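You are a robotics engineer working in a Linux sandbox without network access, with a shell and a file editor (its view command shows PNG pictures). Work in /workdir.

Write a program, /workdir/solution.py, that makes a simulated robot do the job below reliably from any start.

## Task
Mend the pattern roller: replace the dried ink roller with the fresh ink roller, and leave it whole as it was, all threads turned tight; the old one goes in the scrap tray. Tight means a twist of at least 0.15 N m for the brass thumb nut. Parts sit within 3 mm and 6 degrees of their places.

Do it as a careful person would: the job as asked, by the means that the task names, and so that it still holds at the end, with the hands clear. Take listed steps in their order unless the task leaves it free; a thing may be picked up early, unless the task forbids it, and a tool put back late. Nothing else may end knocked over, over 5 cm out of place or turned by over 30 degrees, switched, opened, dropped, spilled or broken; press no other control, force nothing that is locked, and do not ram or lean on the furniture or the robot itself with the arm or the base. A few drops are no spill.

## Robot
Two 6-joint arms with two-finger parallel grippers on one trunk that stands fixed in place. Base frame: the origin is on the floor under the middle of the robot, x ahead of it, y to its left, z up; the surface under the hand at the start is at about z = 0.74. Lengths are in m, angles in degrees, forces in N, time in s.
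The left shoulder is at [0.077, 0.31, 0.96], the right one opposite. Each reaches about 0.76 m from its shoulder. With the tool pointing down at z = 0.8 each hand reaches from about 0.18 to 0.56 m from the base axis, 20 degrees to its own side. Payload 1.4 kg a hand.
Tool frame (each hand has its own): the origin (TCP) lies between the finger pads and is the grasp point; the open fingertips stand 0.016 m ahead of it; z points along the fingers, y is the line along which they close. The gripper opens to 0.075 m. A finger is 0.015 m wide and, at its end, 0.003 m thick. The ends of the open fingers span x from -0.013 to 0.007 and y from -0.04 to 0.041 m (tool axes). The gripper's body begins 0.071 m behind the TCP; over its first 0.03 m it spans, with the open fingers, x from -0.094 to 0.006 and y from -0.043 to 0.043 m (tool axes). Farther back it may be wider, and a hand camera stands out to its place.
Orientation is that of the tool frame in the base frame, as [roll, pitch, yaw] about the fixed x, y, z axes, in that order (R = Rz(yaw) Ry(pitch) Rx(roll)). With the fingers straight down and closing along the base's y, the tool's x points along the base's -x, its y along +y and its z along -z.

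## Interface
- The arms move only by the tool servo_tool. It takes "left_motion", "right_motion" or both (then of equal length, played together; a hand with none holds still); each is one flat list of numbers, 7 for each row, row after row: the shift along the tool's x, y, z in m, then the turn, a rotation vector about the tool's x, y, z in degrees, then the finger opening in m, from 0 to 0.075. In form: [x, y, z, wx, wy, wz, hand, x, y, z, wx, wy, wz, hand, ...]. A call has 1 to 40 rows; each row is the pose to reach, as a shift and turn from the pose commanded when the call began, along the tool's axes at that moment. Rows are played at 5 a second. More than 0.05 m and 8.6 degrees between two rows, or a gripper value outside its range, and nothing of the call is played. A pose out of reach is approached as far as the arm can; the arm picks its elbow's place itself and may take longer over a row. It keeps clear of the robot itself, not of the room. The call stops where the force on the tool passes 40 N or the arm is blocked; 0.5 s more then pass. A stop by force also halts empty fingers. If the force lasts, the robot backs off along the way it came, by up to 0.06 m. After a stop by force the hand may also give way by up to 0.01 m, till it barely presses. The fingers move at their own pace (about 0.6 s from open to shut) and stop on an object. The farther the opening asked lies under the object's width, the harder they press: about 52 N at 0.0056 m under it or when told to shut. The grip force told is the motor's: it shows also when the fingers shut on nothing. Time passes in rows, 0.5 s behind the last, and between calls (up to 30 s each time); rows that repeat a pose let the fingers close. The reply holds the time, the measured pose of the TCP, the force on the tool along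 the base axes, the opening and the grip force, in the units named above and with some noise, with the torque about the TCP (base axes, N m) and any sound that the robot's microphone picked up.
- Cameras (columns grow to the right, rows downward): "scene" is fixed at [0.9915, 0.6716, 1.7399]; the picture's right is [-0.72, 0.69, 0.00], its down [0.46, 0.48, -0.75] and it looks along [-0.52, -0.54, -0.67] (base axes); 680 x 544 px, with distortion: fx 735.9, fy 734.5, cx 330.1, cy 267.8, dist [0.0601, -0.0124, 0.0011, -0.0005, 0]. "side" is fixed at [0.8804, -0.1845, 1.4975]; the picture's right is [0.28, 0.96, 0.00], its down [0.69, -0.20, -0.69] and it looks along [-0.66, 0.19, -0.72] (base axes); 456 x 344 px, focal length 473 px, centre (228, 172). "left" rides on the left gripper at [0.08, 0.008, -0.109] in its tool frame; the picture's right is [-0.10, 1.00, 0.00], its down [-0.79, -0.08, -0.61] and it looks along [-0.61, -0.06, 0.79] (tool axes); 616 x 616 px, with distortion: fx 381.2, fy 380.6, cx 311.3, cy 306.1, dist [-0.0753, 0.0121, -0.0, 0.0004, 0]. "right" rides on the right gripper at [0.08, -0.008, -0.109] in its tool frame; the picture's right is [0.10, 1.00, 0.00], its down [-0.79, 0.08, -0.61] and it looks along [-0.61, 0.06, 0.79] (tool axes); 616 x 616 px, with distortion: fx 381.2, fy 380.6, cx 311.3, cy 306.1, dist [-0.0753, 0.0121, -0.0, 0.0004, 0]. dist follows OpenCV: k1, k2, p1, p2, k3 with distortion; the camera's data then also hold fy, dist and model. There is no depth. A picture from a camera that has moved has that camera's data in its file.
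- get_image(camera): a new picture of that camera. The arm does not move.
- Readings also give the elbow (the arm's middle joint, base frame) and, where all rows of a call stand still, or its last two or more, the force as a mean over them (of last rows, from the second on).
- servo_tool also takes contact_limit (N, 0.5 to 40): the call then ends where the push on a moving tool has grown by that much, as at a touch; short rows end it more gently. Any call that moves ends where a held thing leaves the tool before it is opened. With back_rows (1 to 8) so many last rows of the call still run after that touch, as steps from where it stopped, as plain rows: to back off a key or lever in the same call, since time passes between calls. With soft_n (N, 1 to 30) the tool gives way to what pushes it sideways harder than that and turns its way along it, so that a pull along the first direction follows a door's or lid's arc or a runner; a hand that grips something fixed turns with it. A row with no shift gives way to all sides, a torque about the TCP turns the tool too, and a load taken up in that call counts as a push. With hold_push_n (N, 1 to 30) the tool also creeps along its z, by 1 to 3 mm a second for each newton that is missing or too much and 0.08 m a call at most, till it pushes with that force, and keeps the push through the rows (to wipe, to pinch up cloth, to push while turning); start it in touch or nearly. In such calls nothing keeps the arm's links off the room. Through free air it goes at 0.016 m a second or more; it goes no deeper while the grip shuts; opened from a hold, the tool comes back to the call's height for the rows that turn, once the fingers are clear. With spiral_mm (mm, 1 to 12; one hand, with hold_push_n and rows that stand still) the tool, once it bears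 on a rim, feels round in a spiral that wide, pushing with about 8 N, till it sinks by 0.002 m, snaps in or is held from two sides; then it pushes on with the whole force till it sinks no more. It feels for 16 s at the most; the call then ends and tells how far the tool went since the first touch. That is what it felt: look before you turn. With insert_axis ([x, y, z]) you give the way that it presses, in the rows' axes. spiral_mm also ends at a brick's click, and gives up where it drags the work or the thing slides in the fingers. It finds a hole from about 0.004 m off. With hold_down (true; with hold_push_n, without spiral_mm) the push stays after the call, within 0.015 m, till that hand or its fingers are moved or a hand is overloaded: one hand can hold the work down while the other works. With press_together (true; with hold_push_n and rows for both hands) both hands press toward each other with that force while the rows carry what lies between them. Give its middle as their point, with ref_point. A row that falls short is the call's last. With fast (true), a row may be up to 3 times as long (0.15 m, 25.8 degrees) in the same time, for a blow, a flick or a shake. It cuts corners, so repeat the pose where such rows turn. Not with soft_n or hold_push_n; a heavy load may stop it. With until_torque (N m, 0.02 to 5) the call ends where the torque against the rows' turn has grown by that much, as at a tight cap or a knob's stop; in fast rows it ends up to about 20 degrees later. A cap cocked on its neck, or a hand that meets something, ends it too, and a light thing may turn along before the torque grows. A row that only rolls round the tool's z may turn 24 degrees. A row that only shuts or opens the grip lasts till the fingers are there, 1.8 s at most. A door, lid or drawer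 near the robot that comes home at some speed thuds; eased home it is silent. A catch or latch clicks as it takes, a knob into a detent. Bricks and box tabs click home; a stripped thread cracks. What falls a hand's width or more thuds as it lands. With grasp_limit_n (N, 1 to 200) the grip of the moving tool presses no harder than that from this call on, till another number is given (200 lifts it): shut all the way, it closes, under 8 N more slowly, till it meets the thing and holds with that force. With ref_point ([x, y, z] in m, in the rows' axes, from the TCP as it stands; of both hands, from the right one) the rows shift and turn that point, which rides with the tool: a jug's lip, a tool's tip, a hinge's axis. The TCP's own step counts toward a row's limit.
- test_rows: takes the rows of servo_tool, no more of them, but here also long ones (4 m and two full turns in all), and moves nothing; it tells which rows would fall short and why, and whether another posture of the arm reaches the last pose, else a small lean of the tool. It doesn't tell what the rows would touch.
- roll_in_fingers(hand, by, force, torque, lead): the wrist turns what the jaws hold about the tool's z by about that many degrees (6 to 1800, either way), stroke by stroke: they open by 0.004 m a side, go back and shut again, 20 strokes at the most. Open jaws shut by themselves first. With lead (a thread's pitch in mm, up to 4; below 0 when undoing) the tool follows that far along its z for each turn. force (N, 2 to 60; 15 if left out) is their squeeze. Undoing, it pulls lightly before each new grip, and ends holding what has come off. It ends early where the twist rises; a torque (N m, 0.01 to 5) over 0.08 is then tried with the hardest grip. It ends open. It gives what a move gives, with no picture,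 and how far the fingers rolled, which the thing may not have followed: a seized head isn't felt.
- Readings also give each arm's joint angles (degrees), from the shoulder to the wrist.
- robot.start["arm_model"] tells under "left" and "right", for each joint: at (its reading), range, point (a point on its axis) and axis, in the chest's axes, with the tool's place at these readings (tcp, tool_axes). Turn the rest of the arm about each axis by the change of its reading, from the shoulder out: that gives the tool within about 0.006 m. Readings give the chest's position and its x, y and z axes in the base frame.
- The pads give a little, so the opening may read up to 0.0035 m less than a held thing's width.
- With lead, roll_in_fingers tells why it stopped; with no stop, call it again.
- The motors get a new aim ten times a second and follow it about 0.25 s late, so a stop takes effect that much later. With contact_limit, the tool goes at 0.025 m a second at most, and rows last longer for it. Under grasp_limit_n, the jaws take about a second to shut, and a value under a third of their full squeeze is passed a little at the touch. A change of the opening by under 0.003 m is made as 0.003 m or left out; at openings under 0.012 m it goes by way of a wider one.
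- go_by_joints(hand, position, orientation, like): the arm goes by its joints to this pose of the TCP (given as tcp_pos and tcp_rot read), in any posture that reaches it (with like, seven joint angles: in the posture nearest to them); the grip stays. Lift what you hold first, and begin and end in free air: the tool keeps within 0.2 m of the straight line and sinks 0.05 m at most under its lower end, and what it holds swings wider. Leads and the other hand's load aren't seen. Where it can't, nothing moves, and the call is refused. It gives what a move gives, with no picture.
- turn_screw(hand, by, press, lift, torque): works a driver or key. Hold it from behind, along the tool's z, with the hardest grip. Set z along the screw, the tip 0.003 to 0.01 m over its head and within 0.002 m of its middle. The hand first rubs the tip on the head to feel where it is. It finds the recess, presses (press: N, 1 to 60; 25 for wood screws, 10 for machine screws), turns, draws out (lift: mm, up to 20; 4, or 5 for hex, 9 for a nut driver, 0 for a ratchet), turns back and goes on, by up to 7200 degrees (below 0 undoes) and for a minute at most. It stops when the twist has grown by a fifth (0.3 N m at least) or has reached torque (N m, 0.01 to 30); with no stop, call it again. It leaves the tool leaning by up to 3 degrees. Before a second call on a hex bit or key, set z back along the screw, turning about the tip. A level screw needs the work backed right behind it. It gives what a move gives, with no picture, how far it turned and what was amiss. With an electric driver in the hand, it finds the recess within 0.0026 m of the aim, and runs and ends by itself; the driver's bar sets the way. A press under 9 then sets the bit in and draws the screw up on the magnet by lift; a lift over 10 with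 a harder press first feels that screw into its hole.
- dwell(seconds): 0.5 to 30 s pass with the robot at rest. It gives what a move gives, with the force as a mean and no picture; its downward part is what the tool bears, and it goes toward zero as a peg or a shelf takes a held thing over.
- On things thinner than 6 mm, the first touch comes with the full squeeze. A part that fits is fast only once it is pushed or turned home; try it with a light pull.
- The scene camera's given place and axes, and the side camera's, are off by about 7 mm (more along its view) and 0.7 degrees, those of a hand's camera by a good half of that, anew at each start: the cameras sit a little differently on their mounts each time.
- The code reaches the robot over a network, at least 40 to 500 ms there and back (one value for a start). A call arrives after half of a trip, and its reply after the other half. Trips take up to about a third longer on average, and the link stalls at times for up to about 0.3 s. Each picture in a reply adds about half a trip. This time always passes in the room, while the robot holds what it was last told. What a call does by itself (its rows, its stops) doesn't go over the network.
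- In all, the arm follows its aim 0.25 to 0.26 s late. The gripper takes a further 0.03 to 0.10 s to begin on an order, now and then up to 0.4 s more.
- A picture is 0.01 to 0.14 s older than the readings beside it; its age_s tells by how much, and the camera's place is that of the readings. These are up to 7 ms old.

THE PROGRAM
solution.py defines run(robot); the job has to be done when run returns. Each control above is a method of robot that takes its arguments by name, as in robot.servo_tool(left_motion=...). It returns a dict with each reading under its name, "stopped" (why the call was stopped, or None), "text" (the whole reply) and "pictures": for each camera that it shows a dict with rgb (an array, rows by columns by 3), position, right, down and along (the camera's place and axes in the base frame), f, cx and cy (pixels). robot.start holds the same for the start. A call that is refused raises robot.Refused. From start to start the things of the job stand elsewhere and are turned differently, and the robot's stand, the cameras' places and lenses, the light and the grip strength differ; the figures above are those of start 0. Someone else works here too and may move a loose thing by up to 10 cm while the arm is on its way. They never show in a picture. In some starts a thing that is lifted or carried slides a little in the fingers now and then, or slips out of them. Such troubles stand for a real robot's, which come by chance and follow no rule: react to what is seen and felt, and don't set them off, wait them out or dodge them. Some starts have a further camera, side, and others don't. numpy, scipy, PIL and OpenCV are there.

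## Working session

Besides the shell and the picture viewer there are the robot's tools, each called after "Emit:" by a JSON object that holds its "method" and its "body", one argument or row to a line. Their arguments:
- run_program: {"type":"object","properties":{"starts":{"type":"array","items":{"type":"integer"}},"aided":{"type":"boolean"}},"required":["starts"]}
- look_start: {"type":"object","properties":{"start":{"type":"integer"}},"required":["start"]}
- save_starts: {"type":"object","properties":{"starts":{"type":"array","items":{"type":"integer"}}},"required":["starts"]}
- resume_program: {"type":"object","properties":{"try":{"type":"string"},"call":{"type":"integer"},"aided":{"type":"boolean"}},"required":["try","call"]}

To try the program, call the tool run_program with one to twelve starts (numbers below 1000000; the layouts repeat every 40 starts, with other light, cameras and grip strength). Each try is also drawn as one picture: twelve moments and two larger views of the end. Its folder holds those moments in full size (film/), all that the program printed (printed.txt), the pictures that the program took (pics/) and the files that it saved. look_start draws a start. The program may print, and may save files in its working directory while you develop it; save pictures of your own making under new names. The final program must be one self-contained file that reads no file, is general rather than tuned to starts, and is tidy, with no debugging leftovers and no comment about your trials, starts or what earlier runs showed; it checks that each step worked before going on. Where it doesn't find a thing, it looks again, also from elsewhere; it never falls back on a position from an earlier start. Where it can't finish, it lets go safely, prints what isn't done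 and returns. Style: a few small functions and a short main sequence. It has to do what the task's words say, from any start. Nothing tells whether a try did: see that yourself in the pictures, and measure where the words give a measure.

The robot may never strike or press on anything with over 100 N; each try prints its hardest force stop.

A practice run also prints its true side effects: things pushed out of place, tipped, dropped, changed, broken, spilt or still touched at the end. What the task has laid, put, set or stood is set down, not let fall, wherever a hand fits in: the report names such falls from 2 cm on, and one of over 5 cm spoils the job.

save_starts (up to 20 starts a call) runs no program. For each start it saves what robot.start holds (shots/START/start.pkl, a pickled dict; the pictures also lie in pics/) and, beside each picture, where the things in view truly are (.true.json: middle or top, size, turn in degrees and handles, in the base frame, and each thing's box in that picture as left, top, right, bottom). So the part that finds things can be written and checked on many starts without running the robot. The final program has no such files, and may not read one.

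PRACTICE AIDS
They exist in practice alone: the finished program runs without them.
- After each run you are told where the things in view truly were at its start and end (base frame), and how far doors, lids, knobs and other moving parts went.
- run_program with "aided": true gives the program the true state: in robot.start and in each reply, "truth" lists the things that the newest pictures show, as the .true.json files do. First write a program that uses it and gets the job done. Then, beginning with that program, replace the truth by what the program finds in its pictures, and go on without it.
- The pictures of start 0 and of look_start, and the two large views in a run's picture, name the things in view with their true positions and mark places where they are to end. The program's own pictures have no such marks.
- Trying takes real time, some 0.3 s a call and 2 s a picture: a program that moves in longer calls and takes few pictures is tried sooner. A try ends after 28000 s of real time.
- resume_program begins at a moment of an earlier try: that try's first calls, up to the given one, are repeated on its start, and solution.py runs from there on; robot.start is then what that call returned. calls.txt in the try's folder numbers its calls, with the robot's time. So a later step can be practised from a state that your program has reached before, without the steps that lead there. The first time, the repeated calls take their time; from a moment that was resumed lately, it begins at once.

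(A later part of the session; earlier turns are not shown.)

```bash
cd /workdir/dev; sed -n 112,205p p_job.py; cat p_hand.py
```

```text
        hand, place = choose_view(bench, point * [1, 1, 0], [hand for hand in bench.hands if hand.load] or bench.hands)
        if hand:
            travel(bench, hand, place)
            picture = bench.look(hand)
            if name in SEATS and on_frame(last) and bench.seated(picture, name) or bench.spot(picture, name):
                return
    raise Trouble(f"the {TITLES[name]} is nowhere to be seen")


def confirm(bench, hand, name):
    """Looks where a thing has come to rest."""
    picture = bench.look(hand)
    if not (on_frame(bench.places()[name][:3, 3]) and bench.seated(picture, name) or bench.track(picture, name)):
        seek(bench, name)


# ---------------------------------------------------------------- taking and putting

TITLES = {"nut": "thumb nut", "plate": "side plate", "old": "dried roller", "fresh": "fresh roller",
          "tray": "scrap tray"}
SQUEEZE = {"nut": 25, "plate": 30, "old": 20, "fresh": 20}
ENTRY = {"nut": 58 * MM, "plate": 56 * MM, "old": 56.5 * MM, "fresh": 56.5 * MM}
PLACES = {**SEATS, "nut": raised(SEATS["nut"], THREAD)}
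SLANT = 0.3 * MM  # The hand's camera looks in from the side and sees the load nearer by this much.


def missing(bench, picture, name):
    """Whether a loose thing is not where it was, though that place is in plain view."""
    if name not in bench.loose or bench.track(picture, name):
        return False
    return not bench.hidden(picture.place, bench.loose[name][None, :3, 3], bench.places(name, "board"))


def approach(bench, name, plan):
    """Brings the open fingers round a thing in steps, looking at each; False if it isn't as planned."""
    hand, relief, planned = plan.hand, Relief(bench.places(name)), bench.places()[name]
    hand.grip = width_of(name, plan.way.play + MM)
    take, heights = grasp(name, planned, plan.way, relief)[0], (40 * MM, 2 * HALF[name][2] + 8 * MM, 0)
    if not travel(bench, hand, raised(take, heights[0])):
        return False
    for height, below in zip(heights, (*heights[1:], 0)):
        if missing(bench, bench.look(hand), name) and height:
            seek(bench, name)
            return False
        last, (take, depth) = take, grasp(name, bench.places()[name], plan.way, relief)
        change, tipped = gap(take, last), abs(slope_of(bench.places()[name]) - slope_of(planned))
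        if norm(change[:3]) > 15 * MM or norm(change[3:]) > 20 * DEG or tipped > 12 or min(depth, hand.spare(take)) < 0:
            note('   replan',mmdeg(change),tipped,depth*1000,hand.spare(take))  #D
            return False
        if height:
            hand.line_up(raised(take, height))
            if not hand.sink(raised(take, below)):
                hand.rise(30 * MM)
                return False
    note('   arrived',mmdeg(gap(take,hand.place)))  #D
    hand.settle(take, 1.3 * MM, 4)
    return True


def comes_free(bench, hand):
    """Lifts the load a little; False, and it is lowered again, if the frame comes up with it."""
    frame, start, point, heights = bench.frame, hand.aim, inv(bench.frame) @ hand.place @ hand.hold, []
    for _ in range(6):
        bench.look(hand, LIFT)
        heights.append([(hand.place @ hand.hold)[2, 3], (bench.frame @ point)[2, 3]])
        rise, lift = np.subtract(heights[-1], heights[0])
        note('   lifted?',np.array([0,rise,lift])*1000,truth(bench,hand.load),truth(bench,'frame'))  #D
        if rise > 3.5 * MM:
            break
        hand.rise(4 * MM, speed=0.02, rest=2)
    bench.frame, free = frame, lift < max(rise / 2, 1.5 * MM)
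    if not free:
        hand.steer(raised(start, -1 * MM), speed=0.01)
    return free


def pick(bench, name, plan):
    """Shuts the fingers on a thing and lifts it off its pins; False if that failed."""
    hand = plan.hand
    hand.anyhow = plan.way.askew >= ANYHOW
    hand.set_grip(0, SQUEEZE[name])
    note('gripped',name,*ft(hand))  #D
    if not hand.holds(name):
        return False
    bench.track(bench.look(hand), name)
    place = bench.places()[name]
    hand.load, hand.hold = name, inv(hand.place) @ place
    note('hold',name,mmdeg(gap(place,pose(apply(hand.place,PINCH))))[:3])  #D
    bench.mounted.pop(name, None)
    bench.loose.pop(name, None)
    cloud = apply(place, SHAPES[name][0].cloud)
    overhung = place[2, 3] < 18 * MM and Relief(bench.places()).over(cloud, 2) < -15 * MM
    if overhung:
        note('SOUND overhung',name)  #D
# ---------------------------------------------------------------- the hands

JOINTS = [0, 1, 3, 4, 5, 6]
MOUNTS = {"left": pose([0.08, 0.008, -0.1094], turn(np.array([-28.43, -31.38, 91.76]) * DEG)),
          "right": pose([0.08, -0.008, -0.1094], turn(np.array([-30.56, -27.73, 81.09]) * DEG))}
FINGER = np.array([(-32.09, 1.14, -16.14), (-17.22, 0.13, 0.37), (-4.6, 0.15, 14.4), (5.81, 0.17, 14.34),
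                   (6.42, 2.71, 14.49), (6.64, 7.55, -13.21), (6.76, 20.94, -45.44),
                   (7, 30, -65), (-45, 2, -60), (-6, 0, 16), (-6, 3, 16), (6.5, 0, 16), (6.5, 3, 16)]) * MM
FINGER_CLOUD, TIP = Solid(FINGER).cloud, FINGER[-4:]
BODY_CLOUD = np.vstack([Solid(box(-94, 8, -50, 50, -130, -68)).cloud,
                        apply(MOUNTS["left"], Solid(box(-24, 24, -24, 24, -26, 4)).cloud)])
PINCH = np.array([-1, 0, 9.5]) * MM


def tool(point, yaw, lean):
    """The tool's pose with the pinch at this point; it leans about the line the fingers close along."""
    axes = standing(point, yaw, -lean)[:3, :3] @ np.diag([-1.0, 1, -1])
    return pose(point - axes @ PINCH, axes)


def yaw_of(place):
    return bearing(np.cross(place[:3, 1], UP))


def fingers(opening, points=FINGER):
    return [(points + [0, opening / 2, 0]) * [1, sign, 1] for sign in (1, -1)]


def width_of(name, play=0.0):
    return 2 * (HALF[name][0] + play)


def gripper(*openings):
    return np.vstack([BODY_CLOUD, *(part for opening in openings for part in fingers(opening, FINGER_CLOUD))])


def between(start, end, share):
    """A pose on the straight way between two, with the hand never turned through its back."""
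    swing = UP * (yaw_of(end) - yaw_of(start)) * DEG
    rest = turn_of(turn(-swing) @ end[:3, :3] @ start[:3, :3].T)
    axes = turn(swing * share) @ turn(rest * share) @ start[:3, :3]
    return pose(apply(start, PINCH) * (1 - share) + apply(end, PINCH) * share - axes @ PINCH, axes)


class FingerEdge:
    """A finger's outline as the hand's camera sees it."""
    paint, weight, hollow = DARK, 1.0, True

    def __init__(self, points):
        self.points = points[:7][::-1] if points[0, 1] > 0 else points[:7]

    def rim(self, place, eye):
        return np.c_[0:6, 1:7]


class Linkage:
    """One arm's joints, for telling what it reaches; the hand is never rolled fully backwards."""

    def __init__(self, start, side):
        model = start["arm_model"][side]
        chest = pose(start["chest position"], np.transpose(start["chest axes"]))
        self.rest, self.range = np.radians(model["at"])[JOINTS], np.radians(model["range"])[JOINTS]
        self.range[-1, 0] += 15 * DEG
        self.points = apply(chest, np.array(model["point"])[JOINTS])
        self.axes = np.array(model["axis"])[JOINTS] @ chest[:3, :3].T
        self.axes /= norm(self.axes, axis=1)[:, None]
        self.tool = chest @ pose(model["tcp"], Rotation.from_matrix(np.transpose(model["tool_axes"])).as_matrix())

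    def forward(self, angles):
        motion, axes, points = HERE, [], []
        for axis, point, angle in zip(self.axes, self.points, angles - self.rest):
            axes.append(motion[:3, :3] @ axis)
            points.append(apply(motion, point))
            motion = motion @ twist(np.r_[0, 0, 0, axis * angle], pose(point))
        place = motion @ self.tool
        return place, np.c_[np.cross(axes, place[:3, 3] - points), axes].T

    def solve(self, goal):
        """The joint angles that come nearest to a pose, and whether they reach it."""
        angles, scale = self.rest, np.repeat([1, 0.2], 3)
        for _ in range(14):
            place, slopes = self.forward(angles)
            miss, slopes = gap(goal, place) * scale, slopes * scale[:, None]
            if norm(miss) < 0.3 * MM:
                return angles, True
            step = np.linalg.solve(slopes.T @ slopes + 1e-4 * np.eye(6), slopes.T @ miss)
            angles = np.clip(angles + step * min(1, 0.6 / abs(step).max()), *self.range.T)
        return angles, False

    def spare(self, goal):
        """Degrees left to the nearest joint limit or to a stretched elbow; below 0 if out of reach."""
        angles, reached = self.solve(goal)
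        room = np.r_[angles - self.range[:, 0], self.range[:, 1] - angles] / DEG
        return min(room.min(), (angles[2] / DEG - 25) / 2) if reached else -1.0


class Hand:
    """One hand. `read` is its pose by the motors, `error` what its camera adds to that, `aim` its command."""

    def __init__(self, bench, side):
        self.bench, self.robot, self.side, self.reply = bench, bench.robot, side, bench.robot.start
        self.linkage = Linkage(self.reply, side)
        self.mount, self.error = MOUNTS[side], np.zeros(6)
        self.sent, self.grip, self.checked = bench.work @ self.read, self.opening, None
        self.load, self.hold, self.anyhow = None, HERE, False

    @property
    def read(self):
        axes = Rotation.from_euler("xyz", self.reply[self.side + "_tcp_rot"], degrees=True).as_matrix()
        return inv(self.bench.work) @ pose(self.reply[self.side + "_tcp_pos"], axes)

    @property
    def place(self):
        return shifted(self.read, self.error)

    @property
    def aim(self):
        return inv(self.bench.work) @ self.sent

    @property
    def home(self):
        return inv(self.bench.work) @ tool(np.array([0.24, 0.4 if self.side == "left" else -0.4, 0.96]), 0, 0)

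    @property
    def opening(self):
        return min(self.reply[self.side + "_opening"], 0.075)

    @property
    def torque(self):
        return self.reply[self.side + "_wrist_torque"][2]

    def holds(self, name):
        if self.anyhow:
            return self.opening > 5 * MM
        return -4.5 * MM < self.opening - width_of(name) < 3.5 * MM

    def command(self, place):
        return shifted(place, -self.error)

    def spare(self, place):
        return self.linkage.spare(self.bench.work @ self.command(place))

    def midway(self, start, end):
        """The pose at which each joint is halfway between two poses."""
        angles = [self.linkage.solve(self.bench.work @ self.command(place))[0] for place in (start, end)]
        return shifted(inv(self.bench.work) @ self.linkage.forward(np.mean(angles, 0))[0], self.error)

    def play(self, aims, **options):
        """Runs the command through these poses; False if the call was cut short or the hand stayed behind."""
        rows = []
        for aim in aims:
            step = inv(self.aim) @ aim
            rows += [*step[:3, 3], *turn_of(step) / DEG, self.grip]
        try:
            self.reply = self.robot.servo_tool(**{self.side + "_motion": [float(v) for v in rows]}, **options)
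        except self.robot.Refused:
            note('SOUND REFUSED')  #D
            return False
        short = self.reply["stopped"] or any("out of reach" in key for key in self.reply)
        behind = norm(gap(aims[-1], self.read)[:3])
        aim = self.read if short or behind > 12 * MM else aims[-1]
        if "row's line" in str(short):
            path = [self.aim, *aims]
            path = [between(a, b, share) for a, b in zip(path, path[1:]) for share in np.linspace(0, 1, 9)]
            aim = min(path, key=lambda place: norm(gap(place, self.read)[:3]))
        self.sent = self.bench.work @ aim
        if short: note('   short',[v[:150] for k,v in self.reply.items() if k=='stopped' and v or 'out of reach' in k],*ft(self))  #D
        if self.load and not self.holds(self.load):
            raise Slip
        if behind > 12 * MM and not short: note('   BEHIND',behind*1000)  #D
        return not short and behind < 20 * MM

    def steer(self, aim, speed=0.1, rest=3, **options):
        """Eases the command along a straight line to this one."""
        step = gap(aim, self.aim)
        angle = max(norm(step[3:]) / DEG, abs(yaw_of(aim) - yaw_of(self.aim)))
        count = int(np.ceil(1.6 * max(norm(step[:3]) * 5 / speed, angle / 7.5, 0.5)))
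        shares = (1 - np.cos(np.arange(1, count + 1) * np.pi / count)) / 2
        aims = [between(self.aim, aim, share) for share in shares] + [aim] * rest
        return all(self.play(aims[at:at + 40], **options) for at in range(0, len(aims), 40))

    def go(self, place, **options):
        return self.steer(self.command(place), **options)

    def rise(self, height, **options):
        return self.steer(raised(self.aim, height), **options)

    def swoop(self, aim):
        """Lifts a little and comes down steadily on this command; joints that start from rest stick and jump."""
        lift = [raised(between(self.aim, aim, share), share * 11 * MM) for share in (0.3, 0.7, 1, 1)]
        self.play(lift + [raised(aim, height * MM) for height in (9.5, 7.5, 5.5, 3.5, 1.5, 0, 0, 0)])

    def line_up(self, place):
        """Comes down on a place in free air till the hand rests right there."""
        for gain in (1, 0.6, 0.5, 0.4):
            miss = gap(place, self.place)
            note('   lineup',mmdeg(miss))  #D
            if norm(miss[:2]) < 1.3 * MM:
                return
            self.swoop(shifted(self.aim, gain * miss))

    def sink(self, place):
        """Goes straight down to the height of a place; False if something is in the way."""
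        return self.rise((place - self.place)[2, 3], speed=0.025, contact_limit=12)

    def settle(self, place, within, tries):
        """Corrects the command till the hand has come to rest near this place."""
        for _ in range(tries):
            miss = gap(place, self.place)
            if norm(miss[:3]) < within and norm(miss[3:]) < 20 * within:
                return
            self.steer(shifted(self.aim, 0.5 * miss))

    def set_grip(self, opening, force=None):
        self.grip = opening
        self.play([self.aim] * (5 if force else 3), **({"grasp_limit_n": force} if force else {}))

    def picture(self):
        picture = Picture(self.robot.get_image(camera=self.side)["pictures"][self.side])
        picture.place = self.mount
        return picture

    def calibrate(self):
        """Finds how the camera sits on the gripper from the outline of the fingers."""
        edges = [(FingerEdge(points), HERE) for points in fingers(self.opening)]
        fit = Fit(self.picture(), [(edges, self.mount, spread(5, 5, 5, 0.15, 0.15, 0.15))], 36)
        note('calibrate',self.side,fit.match,mmdeg(gap(inv(fit.motions[0]) @ self.mount,self.mount)))  #D
        if fit.match > 0.7:
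            self.mount = inv(fit.motions[0]) @ self.mount
        return fit.match > 0.7

    def view(self):
        """A picture placed in the work frame, with the gripper masked out."""
        picture = self.picture()
        for points in fingers(self.opening):
            cv2.fillPoly(picture.free, [picture.pixels(points[:9]).round().astype(np.int32)], 0)
        picture.free[400:] = 0
        picture.free = cv2.erode(picture.free, np.ones((7, 7), np.uint8))
        picture.place = self.place @ self.mount
        return picture
```

```bash
cd /workdir/dev; cat p_bench.py; cat x_awk.py; cat aw.sh
```

```text
# ---------------------------------------------------------------- finding things

PLAY, LIFT = spread(0.6, 0.8, 0, 0, 0, 0.4), spread(0.3, 0.3, 3, 1.5, 1, 0.3)
FOUND = 0.6  # The share of a thing's outline that has to lie on edges.
ENDS = np.array([[0, STUD, 0], [0, WHEEL, 0]]) * MM


def board_guesses(picture, level):
    """Where the work frame may lie, going by patches of the side plate's and the nut's colour."""
    for middle, axis, size in picture.blobs(COLOURS["plate"], level + 33 * MM):
        for yaw in (axis - 90, axis + 90) if 18 * MM < size < 55 * MM else ():
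            yield standing(middle, yaw) @ pose(np.array([0, 5, -33]) * MM)
    for middle, _, size in picture.blobs(COLOURS["nut"], level + SEATS["nut"][2, 3]):
        if 3 * MM < size < 10 * MM:
            yield pose(middle - SEATS["nut"][:3, 3])


def find_board(picture, level):
    """The work frame in the picture's own frame, or None."""
    solids, best = placed({**FIXED, "frame": HERE, "plate": SEATS["plate"], "nut": SEATS["nut"]}), (0.5, None)
    for guess in board_guesses(picture, level):
        reach = int(picture.focus[0] * 0.025 / norm(guess[:3, 3] - picture.place[:3, 3]))
        fit = Fit(picture, [([(solid, guess @ place) for solid, place in solids], guess,
                             spread(10, 10, 5, 2, 2, 5))], reach)
        if fit.seen > 150:
            best = max(best, (fit.match, fit.motions[0] @ guess), key=first)
    note('board',best[0])  #D
    return best[1]


def upended(name, place):
    """The same pose of a thing with its z not pointing down; only the nut isn't alike both ways up."""
    if place[2, 2] < 0 and name != "nut":
        place = place @ FLIP
    return standing(place[:3, 3], bearing(place[:3, 2]), slope_of(place)) if name in ROUND else place


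def off_board(point):
    corners = SHAPES["board"][0].points
    return norm((point - point.clip(corners.min(0), corners.max(0)))[:2])


def on_frame(point):
    return abs(point[0]) < 32 * MM and -160 * MM < point[1] < 80 * MM


def on_top(place):
    return on_frame(place[:3, 3]) and place[2, 3] > 30 * MM


class Bench:
    """What is known of the work: `mounted` parts are placed on the frame, `loose` ones on the bench."""

    def __init__(self, robot):
        self.robot, self.frame, self.loose, self.sure = robot, HERE, {}, False
        self.mounted = {name: SEATS[name] for name in ("old", "plate", "nut")}
        self.cameras = [name for name in ("scene", "side") if name in robot.start["pictures"]]
        self.work = pose([0.42, 0, BENCH_TOP - TABLE])  # The middle of the hands' reach, till the board is found.
        self.hands = [Hand(self, side) for side in ("left", "right")]

    def places(self, *without):
        places = {**FIXED, "frame": self.frame, "trunk": inv(self.work) @ pose(self.robot.start["chest position"]),
                  **self.loose, **{name: self.frame @ seat for name, seat in self.mounted.items()}}
        return {name: place for name, place in places.items() if name not in without}

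    def in_place(self, name):
        return name in self.mounted and slope_of(self.mounted[name]) < 90

    def hidden(self, eye, points, names=("trunk",)):
        """Whether the things named hide any of these points from a camera at this pose."""
        solids = placed({name: self.places()[name] for name in names})
        return any(solid.hides(place, eye[:3, 3], points).any() for solid, place in solids if not solid.hollow)

    def register(self, picture, pivot, doubt, play):
        """Places the picture by the board and the frame; the frame has some play in its cleats."""
        if abs(apply(self.frame, ENDS) - ENDS)[:, :2].max() > 3 * MM:  # More than the cleats allow.
            self.frame = HERE
        frame, others = self.places(*FIXED, "trunk", *self.loose, *ROUND), self.places(*FIXED, "frame", "plate")
        for scale in (doubt, 2 * doubt + 1):
            fit = Fit(picture, [(placed(FIXED), pivot, scale * spread(1.5, 1.5, 1.5, 0.5, 0.5, 0.5)),
                                (placed(frame), self.frame, play)], int(8 * scale), placed(others))
            note('   fit',scale,fit.match,fit.seen)  #D
            if fit.match > 0.55 and fit.seen > 40 and norm(turn_of(fit.motions[0])) < 7 * DEG:
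                picture.place, self.frame = inv(fit.motions[0]) @ picture.place, fit.motions[1] @ self.frame
                return True
        return False

    def look(self, hand, play=PLAY):
        """A picture of the hand's camera; it tells where the load is and, if `sure`, the hand and the frame."""
        picture = hand.view()
        if hand.load:
            self.check_load(hand, picture)
        step = gap(hand.read, hand.checked)
        self.sure = self.register(picture, hand.place, min(1 + norm(step[:3]) * 15 + norm(step[3:]), 3), play)
        if self.sure:
            hand.error, hand.checked = gap(picture.place @ inv(hand.mount), hand.read), hand.read
        note('look' if self.sure else 'BLIND',hand.side,mmdeg(hand.error),'pinch',apply(hand.place,PINCH)*1000,'frame',mmdeg(gap(self.frame,HERE))[[0,1,5]]); keep(self,hand,picture)  #D
        return picture

    def check_load(self, hand, picture):
        """Follows a thing that slides in the fingers, and masks it out of the picture."""
        solids, pivot = placed({hand.load: hand.place @ hand.hold}), hand.place @ pose(PINCH)
        fits = [Fit(picture, [(solids, pivot, spread(0.5 * scale, 0.4, 0.5 * scale, 0.5, 1.5 * scale, 0.5))], 4 * scale)
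                for scale in (1, 6)]
        fit = fits[int(fits[1].match > fits[0].match + 0.05)]
        if fit.match > 0.55:
            hand.hold = inv(hand.place) @ fit.motions[0] @ hand.place @ hand.hold
        note('   load',hand.load,fits[0].match,fits[1].match,fit.seen,mmdeg(gap(inv(pivot)@fit.motions[0]@pivot,HERE)),'tilt',tilt_of(hand.place@hand.hold))  #D
        picture.mask(apply(hand.place @ hand.hold, SHAPES[hand.load][0].points))

    def fit(self, picture, name, guess, doubt, reach=0.0, shown=0.25):
        """How well a thing's outline fits up to `reach` from this guess, and its pose there."""
        reach = int(min(picture.focus[0] * reach / norm(guess[:3, 3] - picture.place[:3, 3]), 40))
        fit = Fit(picture, [(placed({name: guess}), pose(guess[:3, 3]), doubt)], reach,
                  placed(self.places(name, "board")))
        if fit.seen <= 12 or fit.outline.shown < shown:
            return 0, guess
        inside = fit.outline.across(picture.log, np.array([-3.0]))[:, 0]
        mistaken = name in ("old", "fresh") and (np.percentile(inside @ PURPLE, 70) > 0.25) != (name == "fresh")
        if name in ("old", "fresh") and fit.match>.6: INK.append((name,np.percentile(inside @ PURPLE, 70)))  #D
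        return fit.match * (not mistaken), fit.motions[0] @ guess

    def measure(self, picture, name, guess, reach, shown):
        """Fits a loose thing and sets it on its support, level or on its side where it is nearly so."""
        match, place = self.fit(picture, name, guess, spread(6, 6, 4, 8, 8, 10), reach, shown)
        if match < 0.45 or name == "tray" and tilt_of(place) > 15:
            return 0, place
        place, relief = upended(name, place), Relief(FIXED if name == "tray" else self.places(name))
        middle, rests, cloud = place[:3, 3], [(place, 2)], SHAPES[name][0].cloud
        propped = np.ptp(relief.under(apply(place, cloud), 3)) > 2 * MM
        trust = 1 if propped else FOUND + 0.01  # Nothing stays tilted on flat ground.
        if tilt_of(place) < 20:
            rests.insert(0, (standing(middle, bearing(place[:3, 0]), 180 * (place[2, 2] < 0)), 0))
        if tilt_of(place) > 60 and name in ROUND:
            rests.insert(0, (standing(middle, bearing(place[:3, 2]), 90), 0))
        for rest, sway in rests:
            drop = relief.over(middle + (apply(rest, cloud) - middle) * [0.7, 0.7, 1])
            if abs(drop) < 13 * MM:
                rest = pose(picture.on_level(picture.pixels(middle), middle[2] - drop)[0], rest[:3, :3])
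                firm, rest = self.fit(picture, name, rest, spread(2, 2, 0, sway, sway, 3))
                if firm > match - (0.25 if sway else 0.12):
                    return min(max(firm, 0.95 * match), trust if sway else 1), upended(name, rest)
        buried = relief.over(middle[None]) < -5 * MM - HALF[name][2]
        return 0 if buried or drop > 25 * MM else min(0.9 * match, trust), place

    def track(self, picture, name):
        """Whether a loose thing is still about where it was, if toppled or turned over; its pose is kept up to date."""
        if name not in self.loose:
            return False
        last = self.loose[name]
        match, place = self.measure(picture, name, last, 8 * MM, 0.25)
        guesses = [standing(last[:3, 3], bearing(last[:3, 0]))] * int(20 < slope_of(last) < 160)
        for guess in guesses + [guess @ FLIP for guess in (last, *guesses) if name == "nut"]:
            other = self.measure(picture, name, guess, 8 * MM, 0.25)
            match, place = other if other[0] > max(match + 0.1, FOUND) else (match, place)
        note('   track',name,match,show(place),truth(self,name))  #D
        if match > FOUND - 0.05:
            self.loose[name] = place
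        return match > FOUND - 0.05

    def spot(self, picture, name):
        """Whether a loose thing shows anywhere in the picture; its pose is brought up to date."""
        best, size = (FOUND, None), HALF[name].max()
        blobs = [*picture.blobs(COLOURS[name], HALF[name][2]),
                 *(blob for blob in picture.blobs(COLOURS[name], 45 * MM) if on_frame(blob[0]))]
        for middle, axis, width in blobs:
            if off_board(middle) > (0.15 if name == "tray" else 0.3) or not 0.3 * size < width < 1.3 * size:
                continue
            turns = {"plate": product((axis - 90, axis + 90), (0, -45, 45)), "tray": product((0, 22, 45, 67), [0])}
            lying = [(yaw, 90) for yaw in range(0, 360 if name == "nut" else 180, 30)]
            for yaw, tilt in turns.get(name, [(0, 0), *lying]):
                found = self.measure(picture, name, standing(middle, yaw, tilt), 15 * MM, 0.6)
                best = max(best, found, key=first)
        if best[1] is not None:
            self.loose[name] = best[1]
            note('   spot',name,best[0],show(best[1]),truth(self,name))  #D
        return best[1] is not None

    def seated(self, picture, name):
        """Whether a part is on its pins, the nut anywhere on its thread; it then counts as mounted."""
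        half = THREAD / 2 * (name == "nut")
        seat = self.frame @ raised(SEATS[name], half)
        match, place = self.fit(picture, name, seat, spread(0.3, 0.3, 2 + half / MM, 0.5, 0.5, 0.3), 3 * MM + half)
        off = gap(place, seat)
        note('   seated',name,match,mmdeg(off),'z',place[2,3]*1000,truth(self,name),truth(self,'frame'))  #D
        level = tilt_of(place) < 2.5 and -2 * (MM + half) < off[2] < 2 * MM + half
        if match < 0.55 or norm(off[:2]) > 1.8 * MM or not level:
            return False
        self.loose.pop(name, None)
        self.mounted[name] = raised(SEATS[name], half + np.clip(off[2], -half, half))
        return True

    def overlook(self, camera):
        """A picture of a fixed camera, placed in the work frame."""
        picture = Picture(self.robot.get_image(camera=camera)["pictures"][camera])
        picture.place = inv(self.work) @ picture.place
        self.register(picture, HERE, 3, 0 * PLAY)
        return picture




# ---- development only: drops parts beside the frame and fetches them again
def _drop(bench, name, rng):
    for _ in range(4):
        if name == 'plate':
            goal = standing(np.array([rng.uniform(-46, -30), rng.uniform(-25, 20), 0]) * MM, rng.uniform(-10, 10))
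            goal[2, 3] = 3 * MM + Relief(bench.places(name)).under(apply(goal, SHAPES[name][0].cloud), 3).max() + 12 * MM
        else:
            goal = pose(np.array([rng.choice([-1, -1, -1, 1]) * rng.uniform(17, 24), rng.uniform(-120, 10), 47 + HALF[name][2] / MM]) * MM)
        plan = choose(bench, name, [goal, raised(goal, 10 * MM), raised(goal, 25 * MM)], [])
        if plan and approach(bench, name, plan):
            def let_go(bench, name, plan):
                carry(bench, plan, plan.goal, 0); note('SOUND drop', name, show(plan.hand.place @ plan.hand.hold)); return True
            move(bench, name, plan, let_go)
            note('SOUND landed', name, show(bench.places()[name]), truth(bench, name)); return
def _trial(bench, name, rng, count):
    for k in range(count):
        try:
            _drop(bench, name, rng); n0 = len(_R[0].log); start = bench.places()[name]
            def done():
                p = bench.places()[name]
                return name in bench.loose and slope_of(p) < 6 and not on_frame(p[:3, 3]) and (p[0, 3] < -.075 if name == 'plate' else p[0, 3] < -.039 and abs(p[2, 3] - HALF[name][2]) < .002)
            deliver(bench, name, lambda: resting_places(bench, name), set_down, done)
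            print(name, show(start), 'fetched in', len(_R[0].log) - n0, 'calls')
        except Trouble as t:
            print(name, 'FAILED', t, show(bench.places().get(name, HERE))); return
def run(robot):
    rng = np.random.default_rng(int(abs(sum(robot.start['left_tcp_pos'])) * 1e4))
    bench = Bench(robot)
    try:
        begin(bench); set_aside(bench, 'nut'); _trial(bench, 'nut', rng, 2)
        set_aside(bench, 'plate'); _trial(bench, 'plate', rng, 3)
        set_aside(bench, 'old'); _trial(bench, 'old', rng, 1)
    except Trouble as t: print('STOP', t)
    withdraw(bench)
cd /workdir/runs; for d in $1_*; do echo "== $d"; python3 - $d <<'P'
import sys,re
out=[]
for l in open(sys.argv[1]+'/notes.txt'):
    w=l.split()
    if len(w)<3: continue
    if 'SOUND landed' in l: out.append('\n '+w[0]+' '+w[4]+' '+w[-2]+' '+w[-1])
    elif w[2]=='plan': v=l[l.index('[')+1:l.index(']')].split(); out.append('%s%s/%d/%d/%d/%d%s'%(w[3][0].upper(),w[4][0],float(v[0]),float(v[1]),float(v[3]),float(v[6]),'n'*(float(v[7])<3)))
    elif w[2] in('replan','SLIP','BLIND'): out.append(w[2])
    elif 'overhung' in l: out.append('OH')
    elif w[2]=='arrived': v=[float(x) for x in l[l.index('[')+1:l.index(']')].split()]; out.append('a%.1f'%(v[0]**2+v[1]**2)**.5)
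    elif w[2]=='gripped': out.append('g%.0f'%float(w[-2]))
print(' '.join(out))
P
done
```

```bash
cd /workdir/dev; sh aw.sh 033; grep -n "gripped\|overhung\|SLIP\| plan \|lifted\|short\|hold \|BLIND" ../runs/033_start0/notes.txt | cut -c1-260 | head -90
```

```text
== 033_start0
Nr/-50/15/0/0 a0.1 g22 Nr/10/15/0/0 a0.5 g22 
 165 nut T(-35,-75,5 118/180) Nr/10/22/0/0 replan Nl/10/36/0/0 a2.2 g22 Nl/-140/-42/0/0 a0.5 g22 Nr/108/29/0/0 a0.7 g22 Nr/-10/15/0/0 a1.2 g9 OH SLIP BLIND BLIND BLIND BLIND BLIND BLIND BLIND BLIND BLIND BLIND BLIND BLIND BLIND BLIND BLIND BLIND BLIND BLIND BLIND BLIND BLIND BLIND BLIND
== 033_start10
Nl/-10/15/0/0 a0.9 g23 Nr/-10/15/0/0 a0.4 g23 
 159 nut T(-47,-81,5 52/180) Nr/56/29/0/0 replan Nl/-50/15/0/0 a1.0 g22 Nl/-130/-42/0/0 a0.7 g23 Nl/-70/36/0/0 replan Nr/107/-28/0/0 Nr/108/29/0/0 a0.9 g22 Nr/7/15/0/0 a1.3 g23 Nr/10/15/0/0 a1.5 g23 
 308 nut T(-39,-41,5 -119/180) Nl/0/22/0/0 replan Nr/10/22/0/0 a0.4 g23 Nl/-130/-42/0/0 a0.6 g22 Nr/108/29/0/0 a0.2 g22 SLIP Nr/103/36/0/0 a1.2 g22 Pl/-90/15/-2/0 a1.6 g32 Pl/-90/15/-2/0 a0.5 g31 
 461 plate T(-46,5,3 -91/0) Pl/-90/15/-24/0n a0.9 g31 OH Pl/-90/15/-2/0 a0.8 g32 
 507 plate T(-42,-20,7 -84/15) Pr/90/15/-2/0 a0.6 g31 OH Pl/-90/15/-2/0 a1.1 g32 SLIP 
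 556 plate T(-46,0,3 -87/0) Pl/-90/15/-24/0 a0.5 g31 Ol/-90/15/0/0 a0.2 g28 Ol/-30/15/0/0 a0.7 g28 BLIND
== 033_start14
Nl/-10/15/0/0 a1.4 g23 Nl/-10/15/0/0 BLIND a1.8 g23 
 172 nut T(-28,-5,5 122/0) Nl/0/36/0/0 BLIND a0.4 g23 OH Nl/-10/15/0/0 BLIND BLIND a0.7 g23 BLIND 
 231 nut T(44,-50,4 83/154) Nl/0/15/0/0 a0.7 g0 Nl/-2/15/0/0 replan Nl/-10/22/0/0 a0.7 g0 Nr/-3/29/0/0 BLIND a0.3 g23 BLIND SLIP Nr/10/22/0/0 a1.0 g10 Nl/-79/36/0/0 replan Nl/-78/29/0/0 replan Nl/-79/36/0/0 replan Nl/-78/29/0/0 replan Nl/-80/22/0/0 a0.9 g23 Pl/-90/15/-2/0 a1.5 g32 Pl/-90/15/-2/0 a0.4 g32 
 424 plate T(-35,-15,9 -82/5) Pr/90/15/-2/0n a1.6 g32 OH Pr/90/29/-2/0 a0.2 g32 
 473 plate T(-32,-2,24 -93/24) Pr/90/15/-2/0 replan Pr/90/15/42/0 BLIND a1.2 g32 BLIND Pl/-90/15/-2/0 a0.3 g32 
 530 plate T(-36,6,14 -84/48) Pr/90/15/-24/18n replan Pr/90/15/-24/18n BLIND BLIND a2.8 g31 BLIND OH Ol/-90/15/0/0 a1.2 g28 Ol/-10/15/0/0 BLIND BLIND BLIND a0.6 g28 BLIND 
 623 old T(-38,-59,15 -73/90) Ol/16/36/0/0 BLIND BLIND BLIND a3.5 g28 BLIND
== 033_start3
Nl/-30/15/0/0 a0.6 g23 Nl/-10/15/0/0 a1.4 g23 
 163 nut T(-42,6,5 64/180) Nl/-6/22/0/0 replan Nr/10/22/0/0 a0.5 g23 Nl/-120/-42/0/0 a0.7 g23 Nr/107/22/0/0 a0.7 g23 Nl/10/15/0/0 Nl/-70/15/0/0 a0.8 g23 
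 305 nut T(-43,-42,5 -91/180) Nl/-44/22/0/0 replan Nl/0/15/0/0 a1.3 g23 Nl/-120/-42/0/0 a0.8 g22 Nr/109/29/0/0 a0.5 g23 Pr/90/15/-2/0 a0.9 g32 Pl/-90/15/-2/0 a1.1 g32 
 453 plate T(-45,-11,3 -90/0) Pr/90/15/-2/0 a0.7 g31 OH Pl/-90/15/-2/0 a0.8 g32 
 501 plate T(-41,13,7 -84/15) Pr/90/15/-24/0n a0.5 g31 OH Pl/-90/15/-2/0 a0.2 g32 
 552 plate T(-40,-2,7 -86/12) Pl/-90/15/-24/0 a0.9 g31 OH Ol/-90/15/0/0 a0.3 g28 Ol/-50/15/0/0 a1.1 g28 
 625 old T(72,-16,9 45/90) Ol/-44/36/0/0 a4.2 g27
79:121 243s plan nut right [-50.   15.    3.6   0.   15.    0.    0.    6. ] put -50.00 15.00 [ -50. -110.    5.    0.    0.] (43,)
90:132 268s gripped nut [1.3 0.5 1.8] [ 0.01 -0.01 -0.01] 22.40 21.60
93:133 268s hold nut [-0.46 -0.5  -3.79]
97:134 268s    lifted? [0. 0. 0.] T(0,-43,53 117/0) T(1,-47,26 -89/0)
101:136 270s    lifted? [0.   1.52 0.08] T(0,-43,54 117/0) T(1,-47,26 -89/0)
105:138 272s    lifted? [0.   4.65 0.18] T(0,-44,57 117/0) T(1,-47,26 -89/0)
109:145 283s    short ["stopped in row 8 (right hand): the force on the tool changed by as much as was asked; the commanded pose now lies on the row's line, as far along as t"] [0.9 1.  1.7] [-0.02  0.   -0.03] 22.40 22.00
114:148 287s plan nut right [10.  15.   3.6  0.  15.   0.   0.   6. ] put 10.00 15.00 [-20.3 -67.6  52.    0.    0. ] (43,)
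127:155 301s gripped nut [ 0.  -0.2  2.1] [ 0.02 -0.01  0.  ] 22.40 22.30
131:156 301s hold nut [ 0.6   0.18 -3.16]
148:166 316s plan nut right [10.  22.   3.6  0.  22.   0.   0.   6. ] put 10.03 23.30 [ -50. -110.    5.    0.    0.] (38,)
156:170 324s plan nut left [10.  36.   3.6  0.  36.   0.   0.   6. ] put -50.00 36.00 [-0.3 22.6 47.   1.   0. ] (36,)
169:184 352s gripped nut [ 0.7  0.4 -0.7] [-0.01 -0.04  0.01] 22.40 21.30
173:185 352s hold nut [ 0.22  0.04 -4.27]
177:191 365s    short ["stopped in row 9 (left hand): the force on the tool changed by as much as was asked; the commanded pose now lies on the row's line, as far along as th"] [-1.3  1.3  1. ] [ 0.04 -0.01 -0.01] 22.40 21.20
186:195 368s plan nut left [-140.   -42.     3.6    0.    43.    90.     0.     6. ] put -70.00 43.00 [ -50. -110.    5.    0.    0.] (-18,)
203:209 399s gripped nut [ 1.  -0.6  0.6] [-0.01  0.04  0.  ] 22.40 23.30
207:210 399s hold nut [ 0.24  0.22 -5.09]
211:211 399s    lifted? [0. 0. 0.] T(2,23,47 55/180) T(1,-47,26 -89/0)
215:213 401s    lifted? [ 0.    1.46 -0.12] T(2,23,49 55/180) T(1,-47,26 -89/0)
219:215 402s    lifted? [0.   3.73 0.02] T(2,24,51 55/180) T(1,-47,26 -89/0)
225:225 422s    short ["stopped in row 9 (left hand): the force on the tool changed by as much as was asked; the commanded pose now lies on the row's line, as far along as th"] [0.  1.3 0. ] [-0.01 -0.01  0.01] 22.40 23.30
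233:229 425s plan nut right [108.46  29.     7.     0.   -28.    33.     0.     6.  ] put 110.00 28.00 [ -50. -110.    5.    0.    0.] (26,)
247:240 457s gripped nut [-0.7  0.4  2.1] [-0.03  0.04 -0.04] 22.40 25.30
251:241 457s hold nut [ 0.45 -1.5  -1.95]
255:247 468s    short ["stopped in row 8 (right hand): the force on the tool changed by as much as was asked; the commanded pose now lies on the row's line, as far along as t"] [-0.6  0.8  0.8] [-0.02  0.    0.02] 22.40 25.10
270:255 480s plan nut right [-10.   15.    3.6   0.   15.  120.    0.    6. ] put -10.00 15.00 [ -50. -110.    5.    0.    0.] (-25,)
285:265 503s gripped nut [-0.2 -0.6  1.1] [ 0.05 -0.05  0.37] 8.80 31.40
289:266 503s hold nut [ 1.05  0.16 -5.5 ]
290:266 503s SOUND overhung nut
294:268 505s    lifted? [0. 0. 0.] T(-50,-107,5 -85/0) T(1,-47,26 -89/0)
298:270 507s    lifted? [ 0.    0.06 -0.15] T(-50,-107,5 -85/0) T(0,-47,26 -89/0)
302:272 508s    lifted? [ 0.    0.07 -0.  ] T(-55,-107,6 -86/1) T(-3,-48,27 -90/1)
306:274 510s    lifted? [0.   0.14 0.05] T(-60,-110,8 -86/2) T(-8,-51,28 -91/2)
310:276 511s    lifted? [0.   0.28 0.05] T(-64,-111,10 -88/3) T(-10,-53,29 -92/3)
314:278 513s    lifted? [0.   0.39 0.24] T(-66,-111,13 -89/4) T(-10,-55,31 -93/4)
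315:281 522s    short ['stopped in row 11 (right hand): the held thing left the tool; the commanded pose is now the measured one'] [ 2.4  2.2 -0.3] [0.04 0.05 0.01] 0.00 28.80
316:281 522s SLIP nut T(-47,-205,5 -87/0)
319:284 526s BLIND right [  4.05 -17.24 -15.82  -1.72  -4.32   4.18] pinch [ -52.3  -108.45   78.44] frame [ 0.8  -0.09  0.99]
323:286 530s BLIND right [  4.05 -17.24 -15.82  -1.72  -4.32   4.18] pinch [ -42.16 -122.88  140.49] frame [ 0.8  -0.09  0.99]
329:289 534s BLIND right [  4.05 -17.24 -15.82  -1.72  -4.32   4.18] pinch [ -25.2  -200.96  141.99] frame [ 0.8  -0.09  0.99]
334:292 538s BLIND right [  4.05 -17.24 -15.82  -1.72  -4.32   4.18] pinch [-49.35 -13.36 143.09] frame [ 0.8  -0.09  0.99]
337:294 541s BLIND right [  4.05 -17.24 -15.82  -1.72  -4.32   4.18] pinch [ -42.79 -166.27  142.88] frame [ 0.8  -0.09  0.99]
341:297 551s BLIND left [ -7.48 -20.99   5.82  -1.86  -3.35  -0.97] pinch [-44.82  -3.02 126.24] frame [ 0.8  -0.09  0.99]
344:300 561s BLIND right [  4.05 -17.24 -15.82  -1.72  -4.32   4.18] pinch [-21.3  -95.63 141.59] frame [ 0.8  -0.09  0.99]
347:303 570s BLIND left [ -7.48 -20.99   5.82  -1.86  -3.35  -0.97] pinch [-18.7   86.9  145.42] frame [ 0.8  -0.09  0.99]
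350:306 580s BLIND right [  4.05 -17.24 -15.82  -1.72  -4.32   4.18] pinch [-75.84 -56.34 141.59] frame [ 0.8  -0.09  0.99]
353:309 589s BLIND left [ -7.48 -20.99   5.82  -1.86  -3.35  -0.97] pinch [-75.4   52.78 146.13] frame [ 0.8  -0.09  0.99]
356:312 599s BLIND right [  4.05 -17.24 -15.82  -1.72  -4.32   4.18] pinch [ 20.36 -54.61 124.18] frame [ 0.8  -0.09  0.99]
359:315 609s BLIND left [ -7.48 -20.99   5.82  -1.86  -3.35  -0.97] pinch [ 14.31  47.41 123.64] frame [ 0.8  -0.09  0.99]
362:318 618s BLIND right [  4.05 -17.24 -15.82  -1.72  -4.32   4.18] pinch [ -30.18 -175.15  141.89] frame [ 0.8  -0.09  0.99]
365:321 627s BLIND left [ -7.48 -20.99   5.82  -1.86  -3.35  -0.97] pinch [-29.61 143.14 143.63] frame [ 0.8  -0.09  0.99]
368:323 630s BLIND left [ -7.48 -20.99   5.82  -1.86  -3.35  -0.97] pinch [-44.4   -2.68 126.11] frame [ 0.8  -0.09  0.99]
371:326 640s BLIND right [  4.05 -17.24 -15.82  -1.72  -4.32   4.18] pinch [-19.46 -93.91 142.29] frame [ 0.8  -0.09  0.99]
374:329 650s BLIND left [ -7.48 -20.99   5.82  -1.86  -3.35  -0.97] pinch [-18.49  88.2  144.42] frame [ 0.8  -0.09  0.99]
377:332 659s BLIND right [  4.05 -17.24 -15.82  -1.72  -4.32   4.18] pinch [-75.62 -58.69 142.09] frame [ 0.8  -0.09  0.99]
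380:335 669s BLIND left [ -7.48 -20.99   5.82  -1.86  -3.35  -0.97] pinch [-76.41  54.19 143.03] frame [ 0.8  -0.09  0.99]
383:338 678s BLIND right [  4.05 -17.24 -15.82  -1.72  -4.32   4.18] pinch [ 21.53 -53.22 124.67] frame [ 0.8  -0.09  0.99]
386:341 689s BLIND left [ -7.48 -20.99   5.82  -1.86  -3.35  -0.97] pinch [ 14.1   46.44 126.13] frame [ 0.8  -0.09  0.99]
389:344 698s BLIND right [  4.05 -17.24 -15.82  -1.72  -4.32   4.18] pinch [ -31.02 -176.38  141.39] frame [ 0.8  -0.09  0.99]
392:347 707s BLIND left [ -7.48 -20.99   5.82  -1.86  -3.35  -0.97] pinch [-27.68 141.74 143.63] frame [ 0.8  -0.09  0.99]
```

```bash
cd /workdir/dev; sed -n 255,320p ../runs/033_start0/notes.txt | cut -c1-230; cat vw.py
```

```text
247 468s    short ["stopped in row 8 (right hand): the force on the tool changed by as much as was asked; the commanded pose now lies on the row's line, as far along as t"] [-0.6  0.8  0.8] [-0.02  0.    0.02] 22.40 25.10
247 468s down [ -48.1 -112.3    9.7  -70.6   34.2] 0.62 T(-48,-111,9 -88/33)
250 471s    fit 1.15 0.89 424
250 471s look right [ -2.73 -15.55  -1.44  -0.8   -0.39   0.74] pinch [ -49.64 -109.33   42.3 ] frame [0.05 0.66 0.86]
250 471s    track nut 0.61 [ -51.4 -106.1   -4.7  -67.5   18.2] T(-50,-107,5 -85/0)
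251 471s    fit 3 0.72 401
251 471s    track tray 1.00 [ -76.2 -218.4   12.     0.6    0. ] T(-75,-216,12 -90/0)
251 471s    track fresh 1.00 [ -0.5 122.2  12.7  67.4   0. ] T(0,122,13 -54/0)
251 471s    split 2 [ -52.3 -117.4  101.1 -126.5  166. ] 55.21
254 480s    fit 3 0.85 742
254 480s look right [ -4.57 -16.23  -2.03  -0.76  -0.14   1.  ] pinch [ -34.5  -108.37  137.56] frame [0.2  0.67 0.83]
254 480s    spot nut 0.74 [-88.1   8.8   3.1  90.2 110.8] T(-50,-107,5 -85/0)
255 480s    fit 3 0.76 425
255 480s    track tray 0.63 [ -77.3 -218.7   12.    -0.5    0. ] T(-75,-216,12 -90/0)
255 480s    track fresh 0.96 [ -0.5 122.1  12.7  57.6   0. ] T(0,122,13 -54/0)
255 480s plan nut right [-10.   15.    3.6   0.   15.  120.    0.    6. ] put -10.00 15.00 [ -50. -110.    5.    0.    0.] (-25,)
258 489s    fit 3 0.86 607
258 489s look right [ -3.28 -18.38  -1.97  -0.85  -0.23   0.67] pinch [-82.27   4.81  50.01] frame [0.48 0.48 0.96]
258 489s    track nut 0 [-88.1   8.8   3.1  90.2 110.8] T(-50,-107,5 -85/0)
258 489s    lineup [-5.83  4.   -0.59  0.13  0.06  0.29]
259 492s    lineup [ 1.87  0.5   0.21 -0.06  0.1   0.24]
260 495s    lineup [ 0.77  0.2   0.21  0.02 -0.02  0.27]
262 498s    fit 1.36 0.85 541
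262 498s look right [ -3.57 -17.71  -2.07  -0.96  -0.34   0.7 ] pinch [-88.66   9.46  27.32] frame [0.69 0.1  1.01]
262 498s    track nut 0 [-88.1   8.8   3.1  90.2 110.8] T(-50,-107,5 -85/0)
262 498s    lineup [ 0.57 -0.66  0.13  0.12  0.1   0.34]
264 500s    fit 1.28 0.80 455
264 500s look right [ -3.58 -17.79  -1.96  -1.01  -0.24   0.64] pinch [-89.27   8.89   8.93] frame [0.83 0.1  0.98]
264 500s    track nut 0 [-88.1   8.8   3.1  90.2 110.8] T(-50,-107,5 -85/0)
264 500s    arrived [ 1.18 -0.09  0.49  0.1   0.1   0.37]
265 503s gripped nut [-0.2 -0.6  1.1] [ 0.05 -0.05  0.37] 8.80 31.40
266 503s    fit 1.03 0.82 429
266 503s look right [ -3.39 -17.96  -2.19  -0.96  -0.22   0.8 ] pinch [-89.16   8.67   8.6 ] frame [ 0.8  -0.09  0.99]
266 503s    track nut 0 [-88.1   8.8   3.1  90.2 110.8] T(-50,-107,5 -85/0)
266 503s hold nut [ 1.05  0.16 -5.5 ]
266 503s SOUND overhung nut
268 505s    load nut 0.02 0.19 5 [-3.53  0.02 -2.45 -0.   -4.1  -0.  ] tilt 69.17
268 505s    fit 1.05 0.89 488
268 505s look right [ -2.28 -19.28  -2.47  -1.11  -0.41   0.57] pinch [-89.36   8.65   8.49] frame [ 0.83 -0.07  1.01]
268 505s    lifted? [0. 0. 0.] T(-50,-107,5 -85/0) T(1,-47,26 -89/0)
270 507s    load nut 0.02 0.20 5 [-3.4   0.02 -2.4  -0.   -3.97 -0.01] tilt 69.14
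270 507s    fit 1.02 0.86 473
270 507s look right [ -1.86 -19.02  -3.42  -1.11  -0.35   0.65] pinch [-89.23   8.65   8.55] frame [ 0.83 -0.06  1.04]
270 507s    lifted? [ 0.    0.06 -0.15] T(-50,-107,5 -85/0) T(0,-47,26 -89/0)
272 508s    load nut 0.00 0.24 6 [-3.3   0.03 -2.36 -0.   -3.83 -0.  ] tilt 69.16
272 508s    fit 1.05 0.92 508
272 508s look right [  0.39 -19.46  -5.01  -1.08  -0.86   1.34] pinch [-89.36   8.66   8.56] frame [ 0.83 -0.06  1.02]
272 508s    lifted? [ 0.    0.07 -0.  ] T(-55,-107,6 -86/1) T(-3,-48,27 -90/1)
274 510s    load nut 0.00 0.25 6 [-3.3   0.   -2.27 -0.   -3.56 -0.  ] tilt 69.42
274 510s    fit 1.10 0.92 522
274 510s look right [  3.94 -17.56  -8.8   -1.2   -2.2    2.11] pinch [-89.41   8.65   8.62] frame [ 0.84 -0.04  1.04]
274 510s    lifted? [0.   0.14 0.05] T(-60,-110,8 -86/2) T(-8,-51,28 -91/2)
276 511s    load nut 0.00 0.27 7 [-3.01  0.02 -2.07 -0.   -4.37 -0.01] tilt 69.84
276 511s    fit 1.05 0.91 521
276 511s look right [  4.51 -17.3  -11.24  -1.18  -3.3    3.19] pinch [-89.5    8.64   8.74] frame [ 0.84 -0.02  1.05]
276 511s    lifted? [0.   0.28 0.05] T(-64,-111,10 -88/3) T(-10,-53,29 -92/3)
278 513s    load nut 0.00 0.27 7 [-2.85 -0.02 -1.83  0.   -3.1  -0.  ] tilt 69.87
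278 513s    fit 1.07 0.91 525
278 513s look right [  4.05 -17.24 -15.82  -1.72  -4.32   4.18] pinch [-89.61   8.78   8.83] frame [0.85 0.01 1.05]
278 513s    lifted? [0.   0.39 0.24] T(-66,-111,13 -89/4) T(-10,-55,31 -93/4)
281 522s    short ['stopped in row 11 (right hand): the held thing left the tool; the commanded pose is now the measured one'] [ 2.4  2.2 -0.3] [0.04 0.05 0.01] 0.00 28.80
281 522s SLIP nut T(-47,-205,5 -87/0)
284 526s    fit 3 0.05 38
284 526s    fit 7 0.14 133
284 526s BLIND right [  4.05 -17.24 -15.82  -1.72  -4.32   4.18] pinch [ -52.3  -108.45   78.44] frame [ 0.8  -0.09  0.99]
284 526s    track nut 0 [ -51.1 -108.3   40.7   88.3  111.7] T(-47,-205,5 -87/0)
from load import *
# overlay of the model as believed at the given looks:  vw.py RUN calls...
import sys
def views(run,cs,s=1,names=None):
    L=calls(run); K=pickle.load(open(rundir(run)+'/kept.pkl','rb')); ims=[]
    for k in K:
        if k['call'] not in cs: continue
        pic=Picture(data(L[k['call']][2]['pictures'][k['side']])); pic.place=k['cam']
        P={**FIXED,'frame':k['frame'],**k['loose'],**{n:k['frame']@p for n,p in k['mounted'].items()}}
        if k['load']: P[k['load']]=k['tcp']@k['hold']
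        o=Outline(pic,placed(P),spacing=5)
        im=draw(pic,outline=o,s=s); cv2.putText(im,str(k['call']),(5,20),0,.7,(0,0,255),2); ims.append(im)
    return ims
if __name__=='__main__':
    s=float(os.environ.get('S',1))
    ims=views(sys.argv[1],set(map(int,sys.argv[2:])),s)
    ims=[im[:int(430*s)] for im in ims]
    while len(ims)%2: ims.append(ims[0]*0)
    cv2.imwrite('/workdir/v/m.png',np.vstack([np.hstack(ims[i:i+2]) for i in range(0,len(ims),2)]))
```

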